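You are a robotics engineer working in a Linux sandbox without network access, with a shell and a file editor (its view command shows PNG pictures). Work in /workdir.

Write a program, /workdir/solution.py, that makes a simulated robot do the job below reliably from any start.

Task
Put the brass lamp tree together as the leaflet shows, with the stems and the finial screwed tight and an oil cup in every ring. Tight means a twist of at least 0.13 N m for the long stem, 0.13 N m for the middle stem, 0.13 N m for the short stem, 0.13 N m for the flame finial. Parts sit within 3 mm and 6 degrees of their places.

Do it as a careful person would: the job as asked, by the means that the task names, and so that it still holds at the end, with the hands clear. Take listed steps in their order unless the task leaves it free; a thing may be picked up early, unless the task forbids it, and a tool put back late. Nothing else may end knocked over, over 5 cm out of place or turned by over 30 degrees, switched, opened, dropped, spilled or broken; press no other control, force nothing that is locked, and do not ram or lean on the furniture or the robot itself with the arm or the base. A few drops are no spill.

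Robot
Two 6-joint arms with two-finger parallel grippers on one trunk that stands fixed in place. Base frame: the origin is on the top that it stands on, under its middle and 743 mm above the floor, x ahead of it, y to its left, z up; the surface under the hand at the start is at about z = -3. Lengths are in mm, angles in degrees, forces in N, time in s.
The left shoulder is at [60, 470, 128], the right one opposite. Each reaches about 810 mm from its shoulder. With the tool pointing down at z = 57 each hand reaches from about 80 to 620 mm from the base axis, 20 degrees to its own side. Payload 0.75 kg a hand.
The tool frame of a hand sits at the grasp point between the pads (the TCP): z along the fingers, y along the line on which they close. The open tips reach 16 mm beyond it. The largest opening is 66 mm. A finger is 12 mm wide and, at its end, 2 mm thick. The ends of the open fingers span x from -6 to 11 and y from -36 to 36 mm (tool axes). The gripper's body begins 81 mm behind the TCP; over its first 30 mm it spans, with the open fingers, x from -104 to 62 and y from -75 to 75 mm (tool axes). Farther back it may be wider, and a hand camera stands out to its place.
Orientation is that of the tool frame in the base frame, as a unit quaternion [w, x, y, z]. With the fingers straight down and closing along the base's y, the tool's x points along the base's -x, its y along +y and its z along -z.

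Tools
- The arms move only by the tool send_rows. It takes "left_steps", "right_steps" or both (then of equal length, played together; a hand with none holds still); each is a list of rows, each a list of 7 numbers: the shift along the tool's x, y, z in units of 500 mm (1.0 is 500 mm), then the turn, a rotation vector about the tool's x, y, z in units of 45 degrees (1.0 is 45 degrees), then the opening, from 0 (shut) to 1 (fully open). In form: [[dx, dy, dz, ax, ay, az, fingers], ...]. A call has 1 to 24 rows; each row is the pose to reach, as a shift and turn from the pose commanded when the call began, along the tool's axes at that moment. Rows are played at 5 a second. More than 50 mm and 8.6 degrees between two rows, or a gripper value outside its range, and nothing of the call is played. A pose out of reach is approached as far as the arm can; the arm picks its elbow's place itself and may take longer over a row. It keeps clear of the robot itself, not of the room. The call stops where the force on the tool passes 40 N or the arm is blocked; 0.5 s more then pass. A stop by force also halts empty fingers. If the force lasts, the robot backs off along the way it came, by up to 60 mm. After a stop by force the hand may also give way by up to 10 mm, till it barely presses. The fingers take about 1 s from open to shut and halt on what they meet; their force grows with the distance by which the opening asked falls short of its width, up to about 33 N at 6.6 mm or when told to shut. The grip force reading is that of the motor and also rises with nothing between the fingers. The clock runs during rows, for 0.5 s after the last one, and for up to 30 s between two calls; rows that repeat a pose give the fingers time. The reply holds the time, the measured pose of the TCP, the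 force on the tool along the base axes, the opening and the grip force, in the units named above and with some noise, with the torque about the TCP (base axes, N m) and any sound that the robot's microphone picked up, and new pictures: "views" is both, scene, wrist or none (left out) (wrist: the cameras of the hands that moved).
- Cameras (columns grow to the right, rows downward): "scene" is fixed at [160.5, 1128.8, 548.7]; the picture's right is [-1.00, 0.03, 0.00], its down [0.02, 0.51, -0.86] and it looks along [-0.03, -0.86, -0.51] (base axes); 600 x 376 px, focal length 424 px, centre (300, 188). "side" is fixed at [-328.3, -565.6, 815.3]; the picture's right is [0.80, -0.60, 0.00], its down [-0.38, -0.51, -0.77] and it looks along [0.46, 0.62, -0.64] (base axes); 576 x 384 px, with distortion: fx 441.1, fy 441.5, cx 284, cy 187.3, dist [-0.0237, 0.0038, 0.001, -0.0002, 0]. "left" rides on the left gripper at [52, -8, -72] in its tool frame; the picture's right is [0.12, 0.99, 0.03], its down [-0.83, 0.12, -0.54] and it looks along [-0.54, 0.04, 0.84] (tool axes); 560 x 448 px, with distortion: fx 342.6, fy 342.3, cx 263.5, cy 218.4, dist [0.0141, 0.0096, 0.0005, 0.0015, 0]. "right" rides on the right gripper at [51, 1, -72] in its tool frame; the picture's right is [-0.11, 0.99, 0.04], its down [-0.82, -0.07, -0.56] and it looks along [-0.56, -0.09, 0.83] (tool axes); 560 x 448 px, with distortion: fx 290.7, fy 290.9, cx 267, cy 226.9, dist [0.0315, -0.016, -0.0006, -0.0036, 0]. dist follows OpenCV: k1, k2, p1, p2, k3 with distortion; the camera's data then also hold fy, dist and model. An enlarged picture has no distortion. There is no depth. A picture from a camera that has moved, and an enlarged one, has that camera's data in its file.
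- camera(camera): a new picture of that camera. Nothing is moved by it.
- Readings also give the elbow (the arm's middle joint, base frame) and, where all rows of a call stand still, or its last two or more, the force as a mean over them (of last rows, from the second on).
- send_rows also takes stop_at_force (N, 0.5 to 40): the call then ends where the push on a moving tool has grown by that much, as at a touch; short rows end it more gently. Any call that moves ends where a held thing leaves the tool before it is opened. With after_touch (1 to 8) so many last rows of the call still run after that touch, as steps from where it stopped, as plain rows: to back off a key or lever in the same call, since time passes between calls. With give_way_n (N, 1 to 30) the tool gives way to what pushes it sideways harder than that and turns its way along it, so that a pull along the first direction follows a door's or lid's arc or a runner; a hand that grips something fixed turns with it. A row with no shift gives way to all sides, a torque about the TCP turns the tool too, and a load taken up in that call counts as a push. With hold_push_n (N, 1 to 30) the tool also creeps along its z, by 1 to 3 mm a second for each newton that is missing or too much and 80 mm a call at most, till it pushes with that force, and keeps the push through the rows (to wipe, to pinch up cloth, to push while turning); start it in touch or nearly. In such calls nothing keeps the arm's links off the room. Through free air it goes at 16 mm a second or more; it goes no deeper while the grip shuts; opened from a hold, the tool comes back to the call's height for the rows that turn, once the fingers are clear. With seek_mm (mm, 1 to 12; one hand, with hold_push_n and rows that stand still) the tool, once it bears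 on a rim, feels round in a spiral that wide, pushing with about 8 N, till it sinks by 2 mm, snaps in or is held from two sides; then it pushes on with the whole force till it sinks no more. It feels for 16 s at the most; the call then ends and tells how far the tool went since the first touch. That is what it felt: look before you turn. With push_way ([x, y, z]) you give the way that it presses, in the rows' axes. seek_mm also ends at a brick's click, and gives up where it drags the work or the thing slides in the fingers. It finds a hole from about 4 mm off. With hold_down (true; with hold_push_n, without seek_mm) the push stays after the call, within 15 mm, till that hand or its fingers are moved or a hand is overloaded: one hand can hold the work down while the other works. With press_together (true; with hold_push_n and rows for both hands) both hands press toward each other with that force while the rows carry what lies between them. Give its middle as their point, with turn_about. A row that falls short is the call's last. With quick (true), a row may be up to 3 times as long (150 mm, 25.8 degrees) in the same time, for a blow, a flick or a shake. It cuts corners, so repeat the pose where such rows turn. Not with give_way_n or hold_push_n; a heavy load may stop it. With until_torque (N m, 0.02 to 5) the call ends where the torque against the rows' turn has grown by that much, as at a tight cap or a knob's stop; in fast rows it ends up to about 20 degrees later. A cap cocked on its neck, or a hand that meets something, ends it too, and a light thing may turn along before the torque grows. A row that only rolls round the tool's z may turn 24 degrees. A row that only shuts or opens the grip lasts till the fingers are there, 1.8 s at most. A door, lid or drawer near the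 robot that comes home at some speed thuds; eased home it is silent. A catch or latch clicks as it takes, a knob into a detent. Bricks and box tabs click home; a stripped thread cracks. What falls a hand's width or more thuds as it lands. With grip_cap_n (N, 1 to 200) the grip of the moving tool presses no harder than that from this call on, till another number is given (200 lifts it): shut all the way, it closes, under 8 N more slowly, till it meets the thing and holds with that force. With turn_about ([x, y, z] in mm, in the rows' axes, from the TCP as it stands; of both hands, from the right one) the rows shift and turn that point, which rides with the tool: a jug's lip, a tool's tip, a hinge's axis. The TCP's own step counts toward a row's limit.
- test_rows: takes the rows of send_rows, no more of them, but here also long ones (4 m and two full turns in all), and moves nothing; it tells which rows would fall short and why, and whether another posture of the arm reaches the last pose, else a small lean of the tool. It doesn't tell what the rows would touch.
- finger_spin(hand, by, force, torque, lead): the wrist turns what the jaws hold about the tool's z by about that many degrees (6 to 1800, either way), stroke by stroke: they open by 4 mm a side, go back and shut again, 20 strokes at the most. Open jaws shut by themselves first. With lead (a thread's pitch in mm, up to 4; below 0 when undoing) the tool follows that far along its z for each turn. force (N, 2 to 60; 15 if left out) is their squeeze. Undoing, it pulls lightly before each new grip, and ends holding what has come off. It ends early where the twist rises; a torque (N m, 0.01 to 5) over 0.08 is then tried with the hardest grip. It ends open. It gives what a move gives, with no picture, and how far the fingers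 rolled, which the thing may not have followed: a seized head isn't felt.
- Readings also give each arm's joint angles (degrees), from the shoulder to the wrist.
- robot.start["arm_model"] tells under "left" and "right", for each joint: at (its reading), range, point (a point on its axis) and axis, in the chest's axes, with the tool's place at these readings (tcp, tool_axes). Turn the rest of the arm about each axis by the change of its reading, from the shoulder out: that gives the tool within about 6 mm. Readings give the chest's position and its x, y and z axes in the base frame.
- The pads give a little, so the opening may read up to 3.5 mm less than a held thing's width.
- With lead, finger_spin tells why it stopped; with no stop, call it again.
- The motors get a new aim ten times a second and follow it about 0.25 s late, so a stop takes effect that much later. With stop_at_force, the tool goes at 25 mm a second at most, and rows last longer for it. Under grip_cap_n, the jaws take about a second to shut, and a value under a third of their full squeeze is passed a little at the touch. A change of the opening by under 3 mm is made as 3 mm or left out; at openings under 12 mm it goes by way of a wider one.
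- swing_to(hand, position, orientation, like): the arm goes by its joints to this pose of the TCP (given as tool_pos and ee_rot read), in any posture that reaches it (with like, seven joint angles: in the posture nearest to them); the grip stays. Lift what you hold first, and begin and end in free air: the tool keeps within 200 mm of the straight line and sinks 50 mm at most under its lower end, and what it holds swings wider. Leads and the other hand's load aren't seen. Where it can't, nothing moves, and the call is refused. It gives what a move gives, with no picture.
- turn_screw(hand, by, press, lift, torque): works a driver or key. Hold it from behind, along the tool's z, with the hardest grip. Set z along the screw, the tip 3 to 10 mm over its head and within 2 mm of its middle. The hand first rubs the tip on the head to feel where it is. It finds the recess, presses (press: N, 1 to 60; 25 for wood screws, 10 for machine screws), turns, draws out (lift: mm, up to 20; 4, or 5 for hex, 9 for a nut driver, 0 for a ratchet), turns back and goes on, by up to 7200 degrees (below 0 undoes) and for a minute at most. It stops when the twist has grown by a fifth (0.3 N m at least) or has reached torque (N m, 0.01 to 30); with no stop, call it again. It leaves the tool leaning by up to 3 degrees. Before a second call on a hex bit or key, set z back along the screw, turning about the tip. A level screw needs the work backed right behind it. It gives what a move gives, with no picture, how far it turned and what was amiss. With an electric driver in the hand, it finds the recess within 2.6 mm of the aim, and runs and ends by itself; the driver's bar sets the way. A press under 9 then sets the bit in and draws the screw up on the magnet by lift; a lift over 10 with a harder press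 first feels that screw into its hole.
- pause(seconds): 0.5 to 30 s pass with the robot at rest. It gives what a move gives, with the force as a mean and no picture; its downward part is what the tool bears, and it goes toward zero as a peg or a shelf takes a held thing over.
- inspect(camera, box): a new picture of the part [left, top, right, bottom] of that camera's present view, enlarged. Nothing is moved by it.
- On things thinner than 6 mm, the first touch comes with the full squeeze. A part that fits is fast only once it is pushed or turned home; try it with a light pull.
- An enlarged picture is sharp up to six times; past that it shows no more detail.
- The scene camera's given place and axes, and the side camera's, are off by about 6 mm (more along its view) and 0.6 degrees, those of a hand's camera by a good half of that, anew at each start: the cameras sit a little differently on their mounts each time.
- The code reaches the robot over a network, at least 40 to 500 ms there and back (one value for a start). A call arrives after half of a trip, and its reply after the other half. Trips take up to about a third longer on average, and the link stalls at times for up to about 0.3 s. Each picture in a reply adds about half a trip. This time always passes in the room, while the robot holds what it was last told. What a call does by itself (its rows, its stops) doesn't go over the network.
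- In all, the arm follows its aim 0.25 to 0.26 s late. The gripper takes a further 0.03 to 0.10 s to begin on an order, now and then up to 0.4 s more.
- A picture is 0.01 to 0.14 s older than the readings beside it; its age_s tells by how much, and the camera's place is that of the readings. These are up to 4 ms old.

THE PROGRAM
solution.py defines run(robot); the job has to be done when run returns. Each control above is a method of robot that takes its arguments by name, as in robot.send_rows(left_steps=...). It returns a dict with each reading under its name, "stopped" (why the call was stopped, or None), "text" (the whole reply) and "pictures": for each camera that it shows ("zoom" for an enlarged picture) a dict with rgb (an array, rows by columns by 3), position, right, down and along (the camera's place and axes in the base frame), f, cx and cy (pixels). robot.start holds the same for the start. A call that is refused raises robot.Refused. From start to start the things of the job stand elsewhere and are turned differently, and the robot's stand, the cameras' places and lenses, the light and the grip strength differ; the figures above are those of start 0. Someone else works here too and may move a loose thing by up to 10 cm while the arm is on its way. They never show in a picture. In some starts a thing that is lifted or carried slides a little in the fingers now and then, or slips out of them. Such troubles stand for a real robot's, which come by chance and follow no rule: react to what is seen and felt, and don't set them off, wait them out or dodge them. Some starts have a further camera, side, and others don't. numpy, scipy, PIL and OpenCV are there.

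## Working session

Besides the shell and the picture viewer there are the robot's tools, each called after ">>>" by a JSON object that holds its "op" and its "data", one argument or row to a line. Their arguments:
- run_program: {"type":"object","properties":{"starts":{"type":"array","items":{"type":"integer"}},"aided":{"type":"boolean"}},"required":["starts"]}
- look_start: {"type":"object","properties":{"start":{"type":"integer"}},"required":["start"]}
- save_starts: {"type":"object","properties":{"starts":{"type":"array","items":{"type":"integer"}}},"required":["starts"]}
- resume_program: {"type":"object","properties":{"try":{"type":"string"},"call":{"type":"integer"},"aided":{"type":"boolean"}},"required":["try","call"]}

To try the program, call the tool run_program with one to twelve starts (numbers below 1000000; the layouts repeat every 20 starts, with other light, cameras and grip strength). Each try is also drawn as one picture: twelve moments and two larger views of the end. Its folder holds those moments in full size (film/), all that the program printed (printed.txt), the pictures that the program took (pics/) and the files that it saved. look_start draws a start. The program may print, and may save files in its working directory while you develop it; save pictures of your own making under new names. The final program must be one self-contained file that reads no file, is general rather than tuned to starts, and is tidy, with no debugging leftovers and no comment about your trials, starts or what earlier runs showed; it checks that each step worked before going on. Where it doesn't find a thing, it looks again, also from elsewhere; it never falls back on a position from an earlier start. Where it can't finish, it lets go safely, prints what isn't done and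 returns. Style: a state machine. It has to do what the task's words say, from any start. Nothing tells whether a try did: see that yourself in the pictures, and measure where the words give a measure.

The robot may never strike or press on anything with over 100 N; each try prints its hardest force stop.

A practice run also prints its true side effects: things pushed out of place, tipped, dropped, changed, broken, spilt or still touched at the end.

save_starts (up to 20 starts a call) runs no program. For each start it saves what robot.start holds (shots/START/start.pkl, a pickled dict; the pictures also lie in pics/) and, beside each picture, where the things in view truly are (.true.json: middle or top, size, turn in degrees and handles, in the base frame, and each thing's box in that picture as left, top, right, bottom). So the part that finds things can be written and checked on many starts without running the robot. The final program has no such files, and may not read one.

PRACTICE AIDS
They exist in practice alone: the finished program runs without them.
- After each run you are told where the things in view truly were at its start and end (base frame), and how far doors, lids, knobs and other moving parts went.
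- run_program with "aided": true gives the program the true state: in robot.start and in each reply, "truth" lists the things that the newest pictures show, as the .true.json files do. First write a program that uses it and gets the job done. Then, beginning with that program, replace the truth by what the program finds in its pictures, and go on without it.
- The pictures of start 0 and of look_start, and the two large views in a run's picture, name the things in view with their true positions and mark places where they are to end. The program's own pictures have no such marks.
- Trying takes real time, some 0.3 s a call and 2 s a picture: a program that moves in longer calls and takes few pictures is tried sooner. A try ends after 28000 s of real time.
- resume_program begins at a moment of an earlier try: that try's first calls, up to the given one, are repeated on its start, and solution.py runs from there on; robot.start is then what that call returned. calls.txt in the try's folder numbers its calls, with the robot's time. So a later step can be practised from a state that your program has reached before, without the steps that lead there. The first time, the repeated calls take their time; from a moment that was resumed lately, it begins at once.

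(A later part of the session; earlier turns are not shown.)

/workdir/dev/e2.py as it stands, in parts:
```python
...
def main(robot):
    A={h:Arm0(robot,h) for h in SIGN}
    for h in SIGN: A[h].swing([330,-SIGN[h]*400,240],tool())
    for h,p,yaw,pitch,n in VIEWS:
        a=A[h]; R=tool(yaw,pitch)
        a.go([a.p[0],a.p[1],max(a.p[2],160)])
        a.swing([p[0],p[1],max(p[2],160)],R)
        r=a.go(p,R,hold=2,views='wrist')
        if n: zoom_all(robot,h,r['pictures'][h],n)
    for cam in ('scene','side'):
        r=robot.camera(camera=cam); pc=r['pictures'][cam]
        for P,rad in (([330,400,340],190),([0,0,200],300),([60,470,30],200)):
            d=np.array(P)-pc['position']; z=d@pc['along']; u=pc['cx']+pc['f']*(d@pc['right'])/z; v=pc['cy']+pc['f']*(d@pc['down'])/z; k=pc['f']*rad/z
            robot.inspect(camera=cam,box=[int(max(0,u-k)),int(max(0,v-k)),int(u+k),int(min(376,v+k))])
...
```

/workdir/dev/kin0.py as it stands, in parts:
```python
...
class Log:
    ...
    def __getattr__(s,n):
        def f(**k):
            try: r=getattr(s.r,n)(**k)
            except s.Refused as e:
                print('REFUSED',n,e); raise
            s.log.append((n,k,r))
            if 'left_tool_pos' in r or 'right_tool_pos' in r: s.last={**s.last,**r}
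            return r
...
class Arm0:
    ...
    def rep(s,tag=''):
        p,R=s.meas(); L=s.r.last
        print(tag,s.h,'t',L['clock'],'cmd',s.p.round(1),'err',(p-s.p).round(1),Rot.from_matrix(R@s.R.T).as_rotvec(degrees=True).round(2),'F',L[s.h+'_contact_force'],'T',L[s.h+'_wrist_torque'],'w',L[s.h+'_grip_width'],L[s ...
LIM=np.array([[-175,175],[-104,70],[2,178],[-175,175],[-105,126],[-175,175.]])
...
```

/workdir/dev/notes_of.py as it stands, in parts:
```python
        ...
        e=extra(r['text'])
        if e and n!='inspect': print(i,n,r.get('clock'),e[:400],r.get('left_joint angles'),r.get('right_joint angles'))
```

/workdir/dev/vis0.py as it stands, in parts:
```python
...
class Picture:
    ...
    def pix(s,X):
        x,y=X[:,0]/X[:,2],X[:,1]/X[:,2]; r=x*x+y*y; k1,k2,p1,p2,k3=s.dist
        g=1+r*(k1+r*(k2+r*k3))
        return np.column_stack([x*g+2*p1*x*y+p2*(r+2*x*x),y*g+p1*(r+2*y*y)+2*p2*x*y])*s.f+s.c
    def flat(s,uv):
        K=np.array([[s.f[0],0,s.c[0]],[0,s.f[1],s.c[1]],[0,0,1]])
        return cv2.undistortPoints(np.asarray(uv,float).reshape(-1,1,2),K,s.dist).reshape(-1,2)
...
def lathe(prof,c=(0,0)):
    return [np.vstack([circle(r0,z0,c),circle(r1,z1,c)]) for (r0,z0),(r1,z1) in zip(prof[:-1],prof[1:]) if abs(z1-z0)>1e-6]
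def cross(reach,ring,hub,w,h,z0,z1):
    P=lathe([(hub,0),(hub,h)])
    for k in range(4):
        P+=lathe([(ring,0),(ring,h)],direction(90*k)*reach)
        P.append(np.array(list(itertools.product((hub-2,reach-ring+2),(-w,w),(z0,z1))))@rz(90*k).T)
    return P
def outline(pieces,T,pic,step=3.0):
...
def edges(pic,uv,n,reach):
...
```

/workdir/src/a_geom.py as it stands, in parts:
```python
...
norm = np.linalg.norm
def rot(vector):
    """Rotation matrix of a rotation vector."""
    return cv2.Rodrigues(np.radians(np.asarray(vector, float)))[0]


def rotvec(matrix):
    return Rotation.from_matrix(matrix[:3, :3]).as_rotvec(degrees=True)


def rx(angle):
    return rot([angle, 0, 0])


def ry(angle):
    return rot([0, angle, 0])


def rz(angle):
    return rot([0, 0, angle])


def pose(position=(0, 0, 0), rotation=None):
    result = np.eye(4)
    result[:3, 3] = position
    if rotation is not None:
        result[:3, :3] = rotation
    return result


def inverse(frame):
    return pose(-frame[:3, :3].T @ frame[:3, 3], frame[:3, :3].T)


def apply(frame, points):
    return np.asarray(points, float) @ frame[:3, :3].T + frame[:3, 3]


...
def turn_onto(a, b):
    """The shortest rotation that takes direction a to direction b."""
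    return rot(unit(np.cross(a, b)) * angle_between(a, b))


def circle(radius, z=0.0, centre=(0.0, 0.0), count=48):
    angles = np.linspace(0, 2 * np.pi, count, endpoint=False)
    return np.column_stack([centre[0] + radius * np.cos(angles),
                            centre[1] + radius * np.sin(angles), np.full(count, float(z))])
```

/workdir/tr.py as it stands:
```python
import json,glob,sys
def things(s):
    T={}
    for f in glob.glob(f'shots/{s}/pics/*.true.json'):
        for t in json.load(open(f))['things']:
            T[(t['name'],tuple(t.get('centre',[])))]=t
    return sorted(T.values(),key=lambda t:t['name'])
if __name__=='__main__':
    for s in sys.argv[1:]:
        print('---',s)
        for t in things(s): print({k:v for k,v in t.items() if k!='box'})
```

View /tmp/a.png

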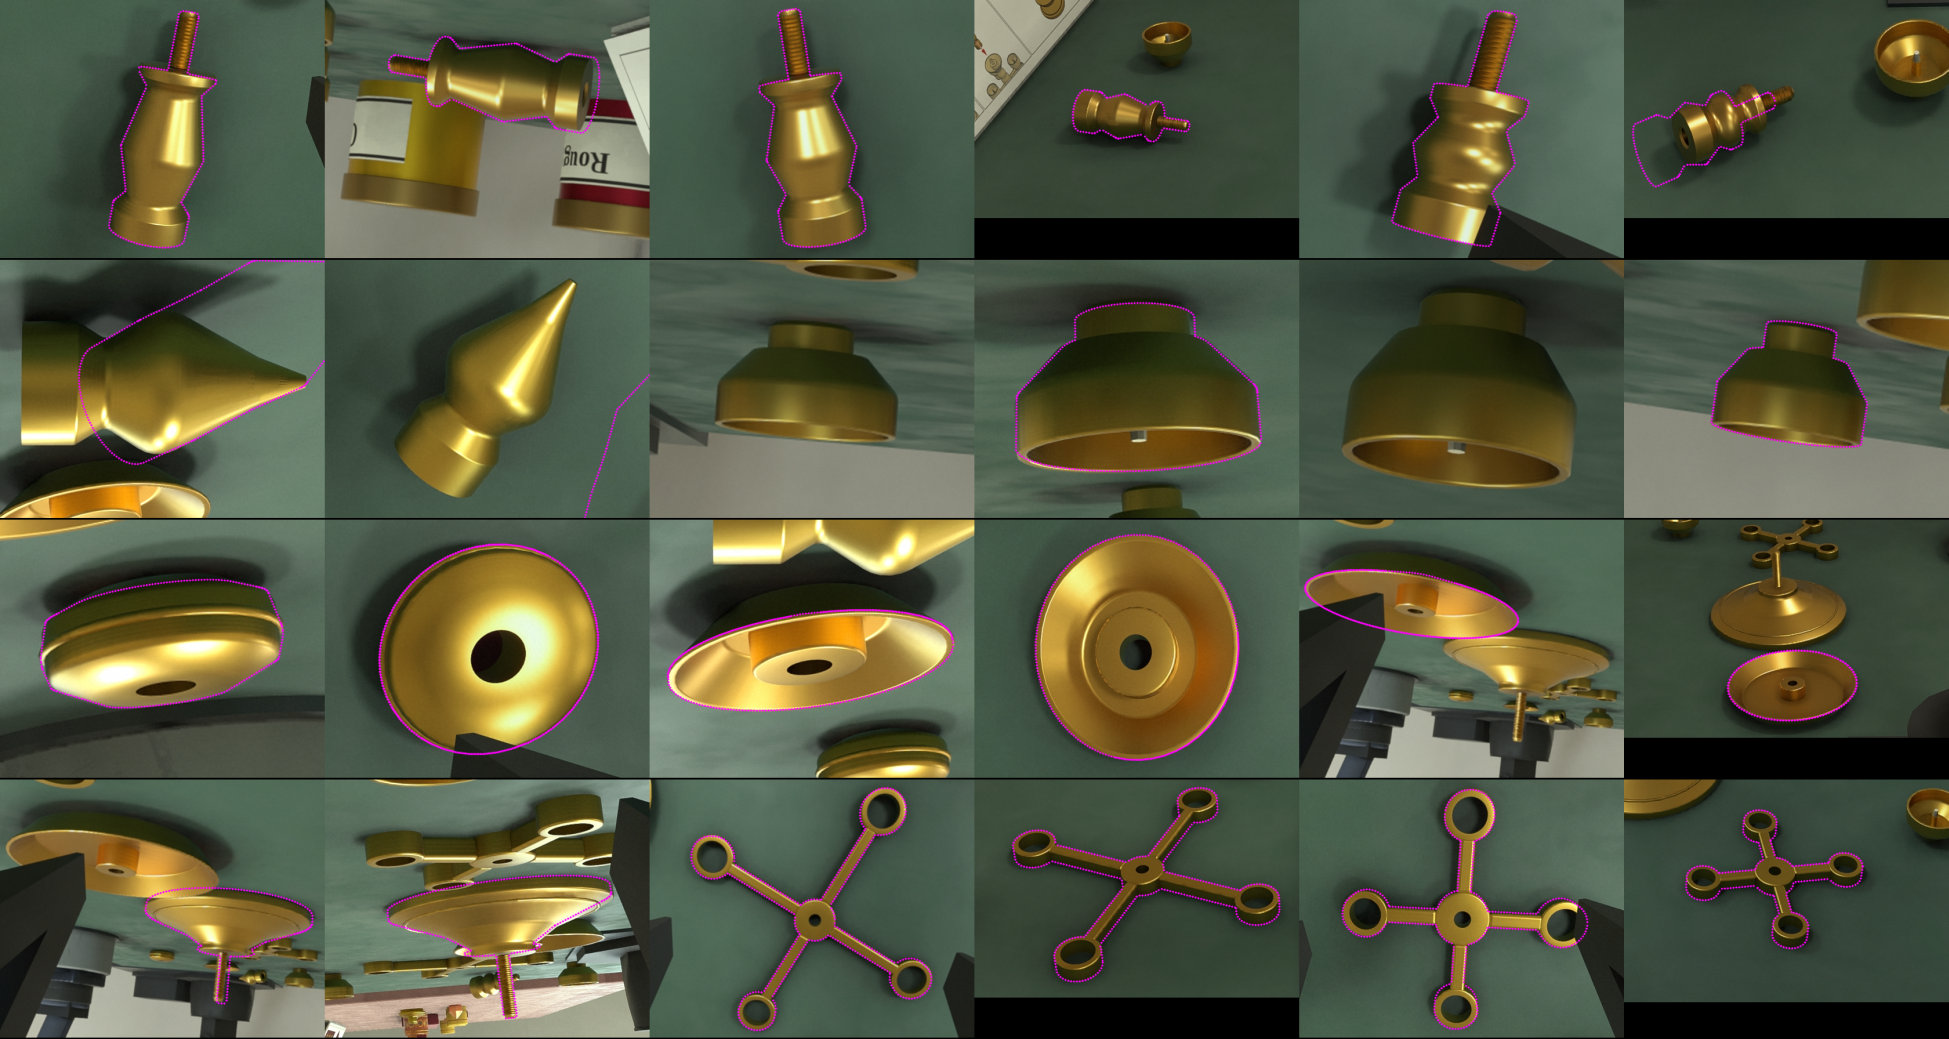

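```bash
cd /workdir/dev && cat > campose.py <<'E'
from vis0 import *
import sys,os
sys.path.insert(0,'..'); os.chdir('..')
from tr import things
from scipy.optimize import least_squares
def stem(p,top):
    rb,hb,rn,zn,rw,zw,rn2,zn2,rf,zf,H,rs=p
    return lathe([(rb,0),(rb,hb),(rn,zn),(rw,zw),(rn2,zn2),(rf,zf),(rf,H),(rs,H),(rs,top)])
SH={'lamp foot':lathe([(70,0),(70,5.7),(35,20),(19,32),(19.5,36),(4,36),(4,76)]),'drip dish':lathe([(47,0),(60,14),(60,15)]),'lamp collar':lathe([(12,0),(17,3),(18,7.5),(17,12),(12,15)]),
'crown dish':lathe([(17,0),(29.8,9),(29.8,10.3)]),'large lamp cross':cross(85,14.3,14.4,3.4,10.3,.7,10),'small lamp cross':cross(53,12.4,14.4,3.4,10.3,.7,10),
'large oil cup':lathe([(10,0),(10,7),(14,7),(20.8,16),(21.2,26.3)]),'small oil cup':lathe([(8,0),(8,7),(11.7,7),(17,16),(17.2,26.3)]),
'long stem':stem([15.7,10,11.3,15.3,17,33.9,10.8,58.8,14.5,63,66,3.8],89),'middle stem':stem([14.5,9.7,10.7,15.2,15.6,28.2,9.7,46.1,13.5,50,53.5,3.8],76)}
def world(s):
    T=things(s); sc=np.mean([t['size'][0]/{'lamp foot':140,'drip dish':120}[t['name']] for t in T if t['name'] in('lamp foot','drip dish')])
    z=np.mean([t['centre'][2]-t['size'][2]/2 for t in T if not t['tilt']]); out=[]
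    for t in T:
        R=rz(t['yaw'])@ry(t['tilt']); c=np.array(t['centre']); p=c-R[:,2]*t['size'][2]/2
        if not t['tilt']: p[2]=z
        out.append((t['name'],[P*sc for P in SH[t['name']]],pose(p,R),c))
    return out
def solve(pic,W):
    C=pic.given.copy(); m=(pic.brass>0.22).astype(np.uint8)
    cs=[c for c in cv2.findContours(m,cv2.RETR_EXTERNAL,cv2.CHAIN_APPROX_NONE)[0] if cv2.contourArea(c)>60]
    if not cs: return None
    B=np.array([[M['m10']/M['m00'],M['m01']/M['m00']] for M in map(cv2.moments,cs)]); B=np.c_[pic.flat(B),np.ones(len(B))]; B/=norm(B,axis=1)[:,None]
    P=apply(inverse(C),[w[3] for w in W]); P/=norm(P,axis=1)[:,None]; best=(0,np.eye(3))
    for b in B:
        for p in P:
            if b@p>np.cos(.2):
                R=turn_onto(p,b); v=np.exp(-(norm((P@R.T)[:,None]-B,axis=2).min(0)/.04)**2).sum()
                if v>best[0]: best=(v,R)
    C=C@pose(rotation=best[1].T)
    for reach in (12,12,8,5,3,2):
        X=[];Q=[];N=[];J=[]
        for j,(n,S,T,c) in enumerate(W):
            x=apply(inverse(C),c)
            if x[2]<50 or norm(x[:2])>1.4*x[2] or norm(x)>650 or (C[2,3]-c[2])/norm(x)<.45: continue
            A,Bb,w,uv,nn=outline(S,inverse(C)@T,pic); q,ok=edges(pic,uv,nn,reach); V=apply(T,np.vstack(S))
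            if ok.sum()<8: continue
            X.append((V[A]*(1-w)+V[Bb]*w)[ok]);Q.append(q[ok]);N.append(nn[ok]);J.append(np.full(ok.sum(),j))
        if len(X)<3: return None
        k=len(X);X,Q,N,J=map(np.concatenate,(X,Q,N,J))
        r=least_squares(lambda d:np.r_[((pic.pix(apply(inverse(C@pose(d[:3],rot(d[3:6]))),X))-Q)*N).sum(1)+d[6],d[:6]*.1,d[6]*3],np.zeros(7),loss='cauchy',f_scale=reach/4)
        C=C@pose(r.x[:3],rot(r.x[3:6]))
    return C,k,np.median(abs(r.fun)),r.x[6],(X,Q,N,J)
if __name__=='__main__':
    for s in (0,5,12):
        L=pickle.load(open(f'runs/003_start{s}/log.pkl','rb')); W=world(s); D=[]
        for n,k,r in L[1:]:
            for h,d in r.get('pictures',{}).items():
                if r[h+'_grip_width']<60: continue
                pic=Picture(d); o=solve(pic,W)
                if o is None: continue
                C=o[0]; E=C@inverse(pic.given); tp=np.array(r[h+'_tool_pos']); a=r[h+'_joint angles']; sg=1 if h=='right' else -1
                q=np.array([sg*a[0],a[1],a[3],sg*a[4],a[5],sg*a[6]]); F=rz(q[0]).T
                if s!=5 and o[1]>4: print(s,h[0],o[1],'%.2f %.2f'%o[2:4],q.round().astype(int),'rot',(F@rotvec(E)).round(1),'tcp',(F@(apply(E,tp)-tp)).round(1))
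                del pic.rgb,pic.im,pic.brass
                if o[2]<.5: D.append((h,q,pic.__dict__,C,o[4],tp,r[h+'_ee_rot']))
        pickle.dump((D,W),open(f'/tmp/cp{s}.pkl','wb'))
E
export OMP_NUM_THREADS=1; time python3 campose.py
```

```text
0 l 5 0.59 -1.28 [-34  15  86   3 104   9] rot [-3.7 -0.1  3.2] tcp [ 1.9 -2.8 -2. ]
0 l 5 0.27 -1.07 [-47   3  84  -1  97 -66] rot [-3.1  0.2  1.9] tcp [ 3.7 -5.2 -1.6]
0 l 6 0.37 -0.46 [-24 -14 115   0  80  51] rot [-3.8  0.3  3. ] tcp [ 2.5 -4.8  3.1]
0 l 5 0.28 -1.14 [-57   2  96   6  79 -59] rot [-2.8  1.2  3. ] tcp [ 6.2 -5.7 -3.9]
0 l 5 0.47 -1.86 [-40  -8 112  -2  90 -11] rot [-2.9  0.7  3.6] tcp [ 4.1 -7.2  0.3]
0 l 10 0.37 -0.83 [-56  24  57  12 108  60] rot [-3.6 -1.1  2.3] tcp [-5.6 -3.7 -4.9]
0 l 7 0.23 -0.84 [-58  35  41   6 125  15] rot [-3.2 -1.3  1.8] tcp [-4.6 -2.5 -3.3]
0 l 5 0.45 -1.81 [-32 -21 111  -8  94 -63] rot [-3.1 -1.1  2.5] tcp [-1.3 -7.1 -2.2]
0 l 6 0.38 -0.64 [-22 -18 109  -1  89  50] rot [-3.9  0.2  2.5] tcp [ 2.7 -5.2  3.2]
0 l 5 0.60 -0.47 [ -6 -17 120  -3  75  36] rot [-4.  -0.4  3.5] tcp [ 2.8 -4.9  1. ]
0 l 6 0.43 0.27 [-48  11  86  -1  76   5] rot [-4.  -0.5  3. ] tcp [ 0.2 -3.2  1. ]
0 l 10 0.67 -0.68 [-36  -8  99  -4  86  58] rot [-4.  -0.   2.8] tcp [ 1.  -6.   0.9]
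0 l 6 0.37 -0.80 [-64  -5 108  -5  79 -66] rot [-3.2  0.4  3.5] tcp [ 2.8 -5.4 -0.2]
0 l 7 0.23 -0.90 [-70  17  71  11 110  30] rot [-3.2 -1.4  2.5] tcp [-5.2 -6.1 -5.7]
0 r 12 0.61 -1.38 [ 56  -9 100   3  82 -19] rot [-2.4  0.4 -0.7] tcp [-5.6 -0.5  0.4]
0 r 7 0.46 -1.03 [ 67  16  76 -14 103 -43] rot [-2.7  0.5 -0.5] tcp [-0.7 -3.   5.8]
0 r 7 0.40 -1.12 [ 40  14  72  11 100  64] rot [-1.9 -0.3 -0.7] tcp [-4.1  2.8  1.6]
0 r 6 0.63 -0.44 [71 32 63  2 96 15] rot [-2.9  0.3 -0.6] tcp [-4.   3.2  3.4]
0 r 10 0.51 -0.99 [ 57  -8  98  -5  96 -50] rot [-3.  -0.2 -0.7] tcp [-4.7 -2.5  3. ]
0 r 10 0.58 -0.99 [ 65  16  72   8 102  43] rot [-2.9 -0.1 -0.4] tcp [-4.7  4.5  0.1]
0 r 7 0.66 -0.49 [ 47  24  63   4 100  42] rot [-2.7  0.9 -0.7] tcp [-0.6  6.   3.5]
0 r 6 0.62 -0.70 [ 40   2  87  -4 117  -8] rot [-2.5  0.1 -0.7] tcp [-3.5 -0.7  5.6]
0 r 7 0.50 -0.49 [ 46 -12 106   3  90  40] rot [-2.7 -0.1 -0.7] tcp [-2.6  4.6  0.5]
0 r 7 0.62 -0.74 [ 59  41  48   6 115  15] rot [-2.6  1.5 -0.5] tcp [-1.   2.   3.9]
0 r 8 0.53 -1.00 [ 37  -3 104  -6  86 -47] rot [-1.9  0.  -0.2] tcp [-2.7 -5.6  3.2]
0 r 7 0.43 -0.10 [ 50 -22 130  -2  75 -50] rot [-2.6  0.7 -0.1] tcp [-2.4 -5.7  7.5]
0 r 6 0.48 -0.81 [ 42 -12 106   0  87  25] rot [-2.2  0.1 -0.7] tcp [-3.5  2.3  1.1]
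0 r 7 0.54 -1.07 [55  7 82  4 95 55] rot [-2.3 -0.6 -0.4] tcp [-5.4  3.5 -0.9]
0 r 7 0.36 -0.77 [ 76  27  62 -16 101 -63] rot [-1.8 -0.4 -0.8] tcp [-3.  -6.6  5.8]
0 r 9 0.47 -1.12 [ 59  31  52 -18 112 -56] rot [-2.9  0.3 -0.8] tcp [-1.3 -0.6  5.9]
0 r 6 0.52 -0.96 [ 43   9  91   2  80 -70] rot [-1.9  0.3 -0.3] tcp [-2.6 -7.1  3. ]
0 r 7 0.48 -1.12 [53  2 87  0 93 57] rot [-3.   0.1 -0.8] tcp [-1.1  7.3 -0.8]
0 r 6 0.58 -0.74 [38  4 95  1 87 11] rot [-2.2  0.1 -0.3] tcp [-4.9  1.2  2.7]
0 r 5 0.45 -0.13 [ 62  -6 117   3  66 -37] rot [-2.3 -0.1  0.2] tcp [-4.1 -3.5  0.5]
0 r 5 0.32 -1.05 [ 67  11  76   4  93 -69] rot [-1.7  0.6 -0.8] tcp [-2.5 -9.7  0.2]
12 l 6 0.21 0.19 [-51  12  94  -3  74  70] rot [ 4.7 -0.2 -3.1] tcp [-2.9  3.5  1.8]
12 l 5 0.32 -0.87 [-47   3  83  -1  97 -66] rot [ 3.1  1.5 -1.6] tcp [15.9  3.  -0.6]
12 l 8 0.59 -0.96 [-24 -14 116   0  80  51] rot [ 4.4  0.5 -2.8] tcp [-2.5  5.3  1.2]
12 l 6 0.29 -0.09 [-57   2  96   6  79 -59] rot [ 3.5  0.4 -2.9] tcp [10.4  0.   3. ]
12 l 5 0.61 -0.37 [-40  -8 112  -3  90 -11] rot [ 4.   0.3 -3. ] tcp [ 3.6 -0.6  3.6]
12 l 10 0.35 -0.39 [-56  24  57  12 108  59] rot [ 4.7 -0.2 -0.9] tcp [-2.6 -1.   4.4]
12 l 8 0.56 -0.32 [-65  -2  95  12 108  32] rot [ 4.1  0.7 -2. ] tcp [4.9 1.8 7.1]
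12 l 6 0.20 -0.01 [-60  23  77  -2  95 -10] rot [ 4.   0.1 -2.6] tcp [ 3.7 -2.9  1.6]
12 l 8 0.28 -0.33 [-58  36  40   5 126  15] rot [ 3.4 -0.  -0.5] tcp [ 0.8 -3.4  2.2]
12 l 5 0.41 -1.52 [-32 -21 111  -8  94 -63] rot [ 4.2  0.3 -1.8] tcp [ 9.   1.5 -1.5]
12 l 8 0.59 -0.75 [-22 -18 110  -1  89  49] rot [ 4.4  0.9 -2. ] tcp [-0.7  6.2  1.3]
12 l 9 0.65 -0.58 [-36  -8 100  -4  86  58] rot [ 4.9  0.6 -2.2] tcp [0.3 3.3 2.5]
12 l 8 0.40 -0.03 [-65  -5 108  -5  78 -66] rot [ 4.1  0.2 -2.7] tcp [11.6 -1.2  2. ]
12 l 7 0.25 -0.35 [-70  17  71  10 110  30] rot [ 4.5 -0.1 -1.6] tcp [ 0.7 -1.8  3.8]
12 r 9 0.51 -0.38 [ 56  -9 100   3  82 -19] rot [ 3.3  1.  -3.5] tcp [-1.5 -0.6  2.9]
12 r 8 0.59 -0.68 [ 66  16  76 -13 104 -43] rot [ 2.5  0.4 -3.5] tcp [-0.7 -1.6  0.4]
12 r 7 0.51 -0.48 [ 40  14  72  11 100  64] rot [ 3.8  0.8 -3.1] tcp [-2.8 -3.9  4.2]
12 r 7 0.52 -0.26 [ 68   5  98   4  72 -31] rot [ 3.7  1.1 -3.8] tcp [-1.8 -4.7  4.4]
12 r 6 0.47 -0.15 [71 32 63  2 96 16] rot [ 2.8  1.1 -3.6] tcp [-3.1 -2.4  5.8]
12 r 8 0.54 -0.43 [ 57  -7  97  -6  96 -50] rot [ 2.8  0.5 -3.3] tcp [-0.5  0.1  2.2]
12 r 10 0.55 -0.50 [ 65  16  72   7 102  44] rot [ 3.2  1.1 -3.3] tcp [-2.8 -2.2  5.2]
12 r 8 0.71 -0.45 [ 47  24  62   4 100  42] rot [ 3.2  0.4 -3.1] tcp [-3.8 -2.5  3.6]
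12 r 8 0.49 -0.28 [ 40   2  87  -4 117  -8] rot [ 2.4  0.8 -3.1] tcp [ 0.4 -2.3  1.7]
12 r 5 0.37 -0.23 [ 46 -12 106   3  90  40] rot [ 3.4  0.2 -3.6] tcp [-4.7 -0.1  1.8]
12 r 6 0.35 0.15 [ 59  40  48   6 115  15] rot [ 3.3  1.  -2.9] tcp [-1.4 -7.1  3.4]
12 r 7 0.59 -0.78 [ 37  -3 104  -6  86 -47] rot [ 2.9 -0.  -4. ] tcp [-2.4  0.2  0.1]
12 r 5 0.40 -0.17 [ 42 -12 106   0  87  25] rot [ 3.4  0.9 -3.8] tcp [-1.9  0.4  2.7]
12 r 8 0.51 -0.72 [55  7 81  4 96 55] rot [ 3.3  1.  -3.3] tcp [-2.7 -1.   2.5]
12 r 9 0.59 -0.34 [ 76  27  62 -16 101 -64] rot [ 2.9 -0.1 -3.3] tcp [-2.4 -3.1  0.9]
12 r 9 0.51 -0.51 [ 59  31  53 -19 112 -56] rot [ 2.7  0.1 -2.9] tcp [-0.3 -4.2 -1.4]
12 r 8 0.51 -0.39 [ 43   9  91   2  80 -70] rot [ 2.9  0.6 -3.8] tcp [ 0.1 -2.   3. ]
12 r 7 0.54 -0.62 [53  2 87  0 93 57] rot [ 3.4  0.3 -3.4] tcp [-5.  -0.2  2.2]
12 r 5 0.41 -0.34 [ 62  -6 117   3  66 -37] rot [ 3.1  1.5 -4.2] tcp [-0.3 -2.5  5.6]
12 r 6 0.44 -1.40 [ 67  11  75   4  93 -69] rot [ 2.7  0.7 -3.3] tcp [-2.1 -1.4  2.4]
real	0m13.083s
user	0m12.131s
sys	0m0.382s
```

```bash
cd /workdir/dev && cat > errfit.py <<'E'
from vis0 import *
from scipy.optimize import least_squares
def fk(h,q,e=np.zeros(12)):
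    p=np.array([60.,470 if h=='left' else -470,128.2])+e[:3]
    R=rot([e[3],e[4],0])@rz(q[0])@ry(q[1]); p=p+R@[60,0,300+e[5]]; el=p
    R=R@ry(q[2]-90); p=p+R@[300+e[6],0,0]; wr=p
    R=R@rx(q[3])@ry(q[4])@rx(q[5]); p=p+R@[199.8,0,0]
    return pose(p,R@ry(90))
def grav(q):
    r=np.radians(q); a=(60*np.cos(r[1])+300*np.sin(r[1]))/300; b=np.sin(r[1]+r[2])
    z=(ry(q[1]+q[2]-90)@rx(q[3])@ry(q[4]))[:,0]
    return np.array([0,a*1.5+b+.3*z[0],b+.3*z[0],-z[1],z[0],0])
names=['off']*6+['cam']*6+['sag']*4+['base']*5+['len']*2+['f','bias']
for s in (0,5,12):
    D,W=pickle.load(open(f'/tmp/cp{s}.pkl','rb'))
    pics=[]
    for d in D:
        p=Picture.__new__(Picture);p.__dict__=d[2];pics.append(p)
    M=[inverse(fk(d[0],d[1]))@p.given for d,p in zip(D,pics)]
    n=len(names)
    for use in (['off','cam'],['off','cam','sag'],['off','cam','sag','base'],['off','cam','sag','base','len','f']):
        act=np.array([k in use+['bias'] for k in names]*2+[True]*32)
        def res(y):
            x=np.zeros(len(act));x[act]=y; P=np.c_[x[2*n:].reshape(-1,2),np.zeros(16)]; R=[x[2*n:]*5,x[:2*n]*.3]
            for (h,q,_,C,(X,Q,N,J),_,_),pic,m in zip(D,pics,M):
                e=x[:n] if h=='left' else x[n:2*n]
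                C=fk(h,q+e[:6]+grav(q)*np.r_[0,e[12:16],0],e[16:23])@m@pose(e[6:9],rot(e[9:12]/5))
                R.append(((pic.pix(apply(inverse(C),X+P[J])*[1,1,1+e[23]/500])-Q)*N).sum(1)+e[24])
            return np.concatenate(R)
        r=least_squares(res,np.zeros(act.sum()),max_nfev=6); r=least_squares(res,r.x,loss='soft_l1',max_nfev=8)
        x=np.zeros(len(act));x[act]=r.x
        print(s,len(D),use,np.median(abs(r.fun)).round(3),r.cost.round())
        if len(use) in(3,6):
            for e in (x[:n],x[n:2*n]): print('   ',' '.join(k+str(e[[i for i in range(n) if names[i]==k]].round(1)) for k in use))
E
time python3 errfit.py
```

```text
0 26 ['off', 'cam'] 0.725 6540.0
0 26 ['off', 'cam', 'sag'] 0.695 6157.0
    off[ 1.1  1.1  1.7 -3.7 -0.3 -1.3] cam[-2.   1.4 -1.7 -1.2  0.3 -1.1] sag[-0.2 -2.1 -0.4  0.3]
    off[ 0.6 -0.6 -1.8 -2.2  0.7  1.4] cam[ 2.2 -4.  -3.1  1.6 -1.1 -0.5] sag[0.4 1.5 0.7 0.1]
0 26 ['off', 'cam', 'sag', 'base'] 0.665 5645.0
0 26 ['off', 'cam', 'sag', 'base', 'len', 'f'] 0.643 5497.0
    off[ 1.2  2.5  0.4 -3.7 -0.2  0.1] cam[-2.9  0.7 -0.7 -1.3  3.7 -7. ] sag[-0.6 -1.5 -0.4  0.3] base[-3.9  6.  -0.2 -0.2 -0.6] len[ 1.9 -0.4] f[0.]
    off[ 0.8  0.6 -2.  -2.2  0.4  1.7] cam[ 1.6 -3.1 -3.1  1.5 -0.3 -1. ] sag[-0.2  1.3  0.5 -0.1] base[ 1.8  3.3  1.8 -0.4  0.2] len[-0.7 -4.7] f[2.4]
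5 22 ['off', 'cam'] 0.669 6362.0
5 22 ['off', 'cam', 'sag'] 0.624 5667.0
    off[ 0.4  1.7  0.   1.   1.7 -2.4] cam[ 1.5 -0.6 -4.  -1.8 -8.9 14.4] sag[-0.3 -0.2 -1.4 -0.8]
    off[-2.  -2.4 -0.5  7.3  0.2 -3.6] cam[ 0.2  0.4 -7.4 -1.4  0.9  1.3] sag[ 0.6  1.7  0.1 -0.9]
5 22 ['off', 'cam', 'sag', 'base'] 0.567 4846.0
5 22 ['off', 'cam', 'sag', 'base', 'len', 'f'] 0.575 4624.0
    off[ 0.   0.9  0.8  0.9  1.7 -0.1] cam[-1.3  0.8 -2.2 -0.5 -2.3  4.9] sag[-0.2 -0.6 -1.7 -1.2] base[ 5.2  2.3 -3.5  0.1 -0.3] len[0.1 3.6] f[8.]
    off[-2.3 -0.6 -0.1  7.5  0.2 -3.5] cam[ 0.3  1.7 -6.5 -0.8  1.5 -0.1] sag[ 0.1  0.3 -0.3 -0.2] base[ 0.  -4.7  4.  -0.2  0.1] len[-1.4 -0.7] f[4.]
12 21 ['off', 'cam'] 0.664 4913.0
12 21 ['off', 'cam', 'sag'] 0.643 4688.0
    off[-1.6  2.  -1.9  4.8 -0.3  0.9] cam[-5.3  0.7 -7.3  0.6  0.3 -1.1] sag[-0.4  0.9 -0.5 -0.7]
    off[-1.3 -0.6 -0.5  2.9 -0.1  2.6] cam[-1.7  3.3 -4.5  2.7  0.3  0.2] sag[ 0.1  1.1  0.2 -0.6]
12 21 ['off', 'cam', 'sag', 'base'] 0.632 4323.0
12 21 ['off', 'cam', 'sag', 'base', 'len', 'f'] 0.622 4243.0
    off[-1.2  1.1 -1.3  4.8 -0.4  0.5] cam[-4.7  2.9 -9.8  0.2 -0.9  0.8] sag[-0.3  0.5 -1.2 -1.4] base[-3.9 -3.5 -4.8  0.4  0.7] len[ 0.8 -1. ] f[3.1]
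    off[-0.7  0.4 -0.6  2.9 -0.1  2.4] cam[-1.2  2.4 -3.2  2.4 -0.8  1.5] sag[-0.1  1.   0.9 -0.2] base[ 4.7 -1.7  1.3  0.5  0.2] len[-0.4 -3.2] f[-0.9]
real	0m59.604s
user	1m21.602s
sys	0m0.516s
```

```bash
cd /workdir/dev && cat > edgeview.py <<'E'
from campose import *
outs=[]
for s,idx in ((0,(3,82)),(5,(80,84)),(12,(14,80))):
    L=pickle.load(open(f'runs/003_start{s}/log.pkl','rb')); W=world(s)
    for i in idx:
        while not L[i][2].get('pictures'): i+=1
        pic=Picture(list(L[i][2]['pictures'].values())[0]); C=solve(pic,W)[0]; row=[];row2=[]
        for n,S,T,c in W:
            x=apply(inverse(C),c)
            if x[2]<50: continue
            u=pic.pix(x[None])[0]
            if not(45<u[0]<515 and 45<u[1]<400) or 'foot' in n or 'drip' in n: continue
            A,B,w,uv,nn=outline(S,inverse(C)@T,pic,2); q,ok=edges(pic,uv,nn,2.5)
            if ok.mean()<.7 or np.ptp(uv,axis=0).max()<30: continue
            o=u.astype(int)-32;k=5
            im=cv2.resize(pic.rgb[o[1]:o[1]+64,o[0]:o[0]+64,::-1],None,fx=k,fy=k,interpolation=cv2.INTER_NEAREST)
            for p in uv: cv2.circle(im,tuple(((p-o+.5)*k).astype(int)),1,(255,0,255),-1)
            for p in q[ok]: cv2.circle(im,tuple(((p-o+.5)*k).astype(int)),1,(255,255,0),-1)
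            row.append(im)
        outs+=row[:3]
while len(outs)%6: outs.append(outs[0]*0)
cv2.imwrite('/tmp/a.png',np.vstack([np.hstack(outs[i:i+6]) for i in range(0,len(outs),6)]))
E
python3 edgeview.py
```

```text
Traceback (most recent call last):
  File "/workdir/dev/edgeview.py", line 7, in <module>
    pic=Picture(list(L[i][2]['pictures'].values())[0]); C=solve(pic,W)[0]; row=[];row2=[]
                                                          ~~~~~~~~~~~~^^^
TypeError: 'NoneType' object is not subscriptable
```

View /tmp/a.png

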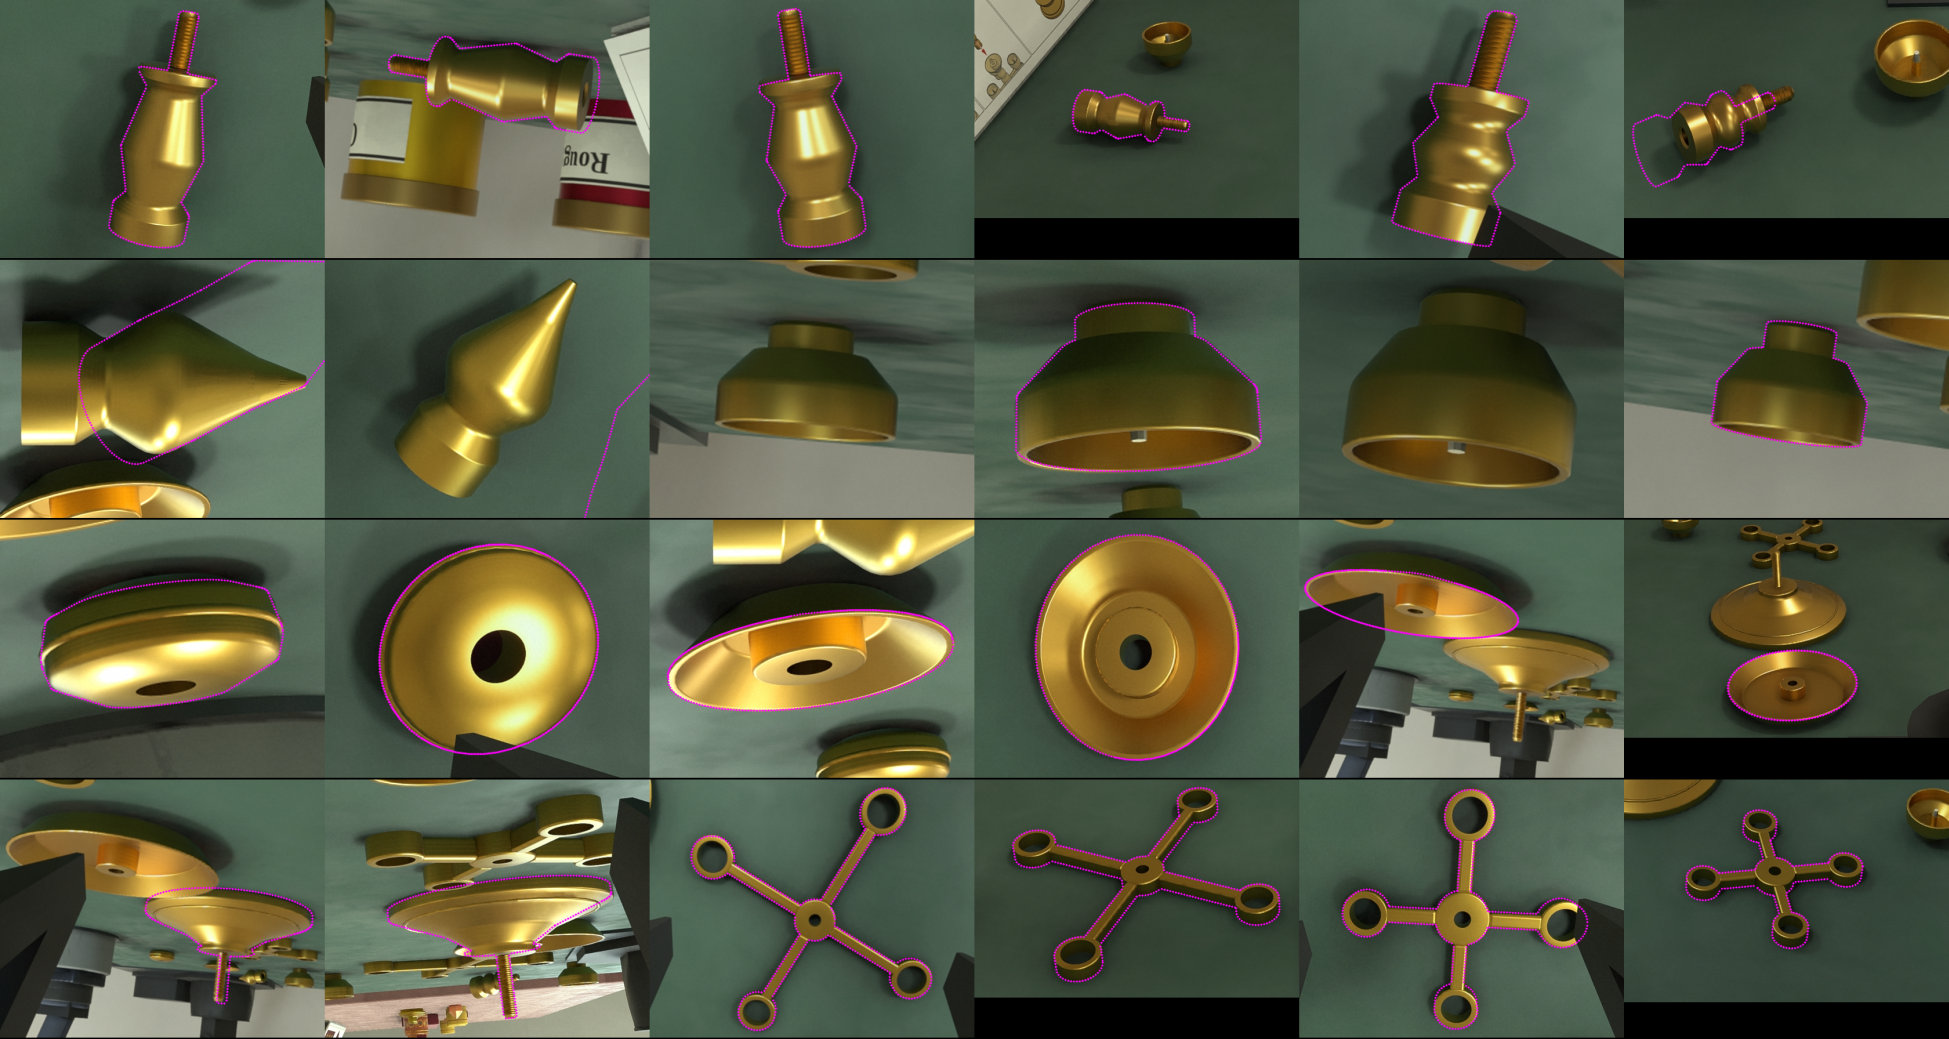

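```bash
cd /workdir/dev && sed -i "s/while not L\[i\]\[2\].get('pictures'): i+=1/while not L[i][2].get('pictures') or solve(Picture(list(L[i][2]['pictures'].values())[0]),W) is None: i+=1/; s/row\[:3\]/row[:2]/" edgeview.py && rm /tmp/a.png && python3 edgeview.py
```

```text
(no output)
```

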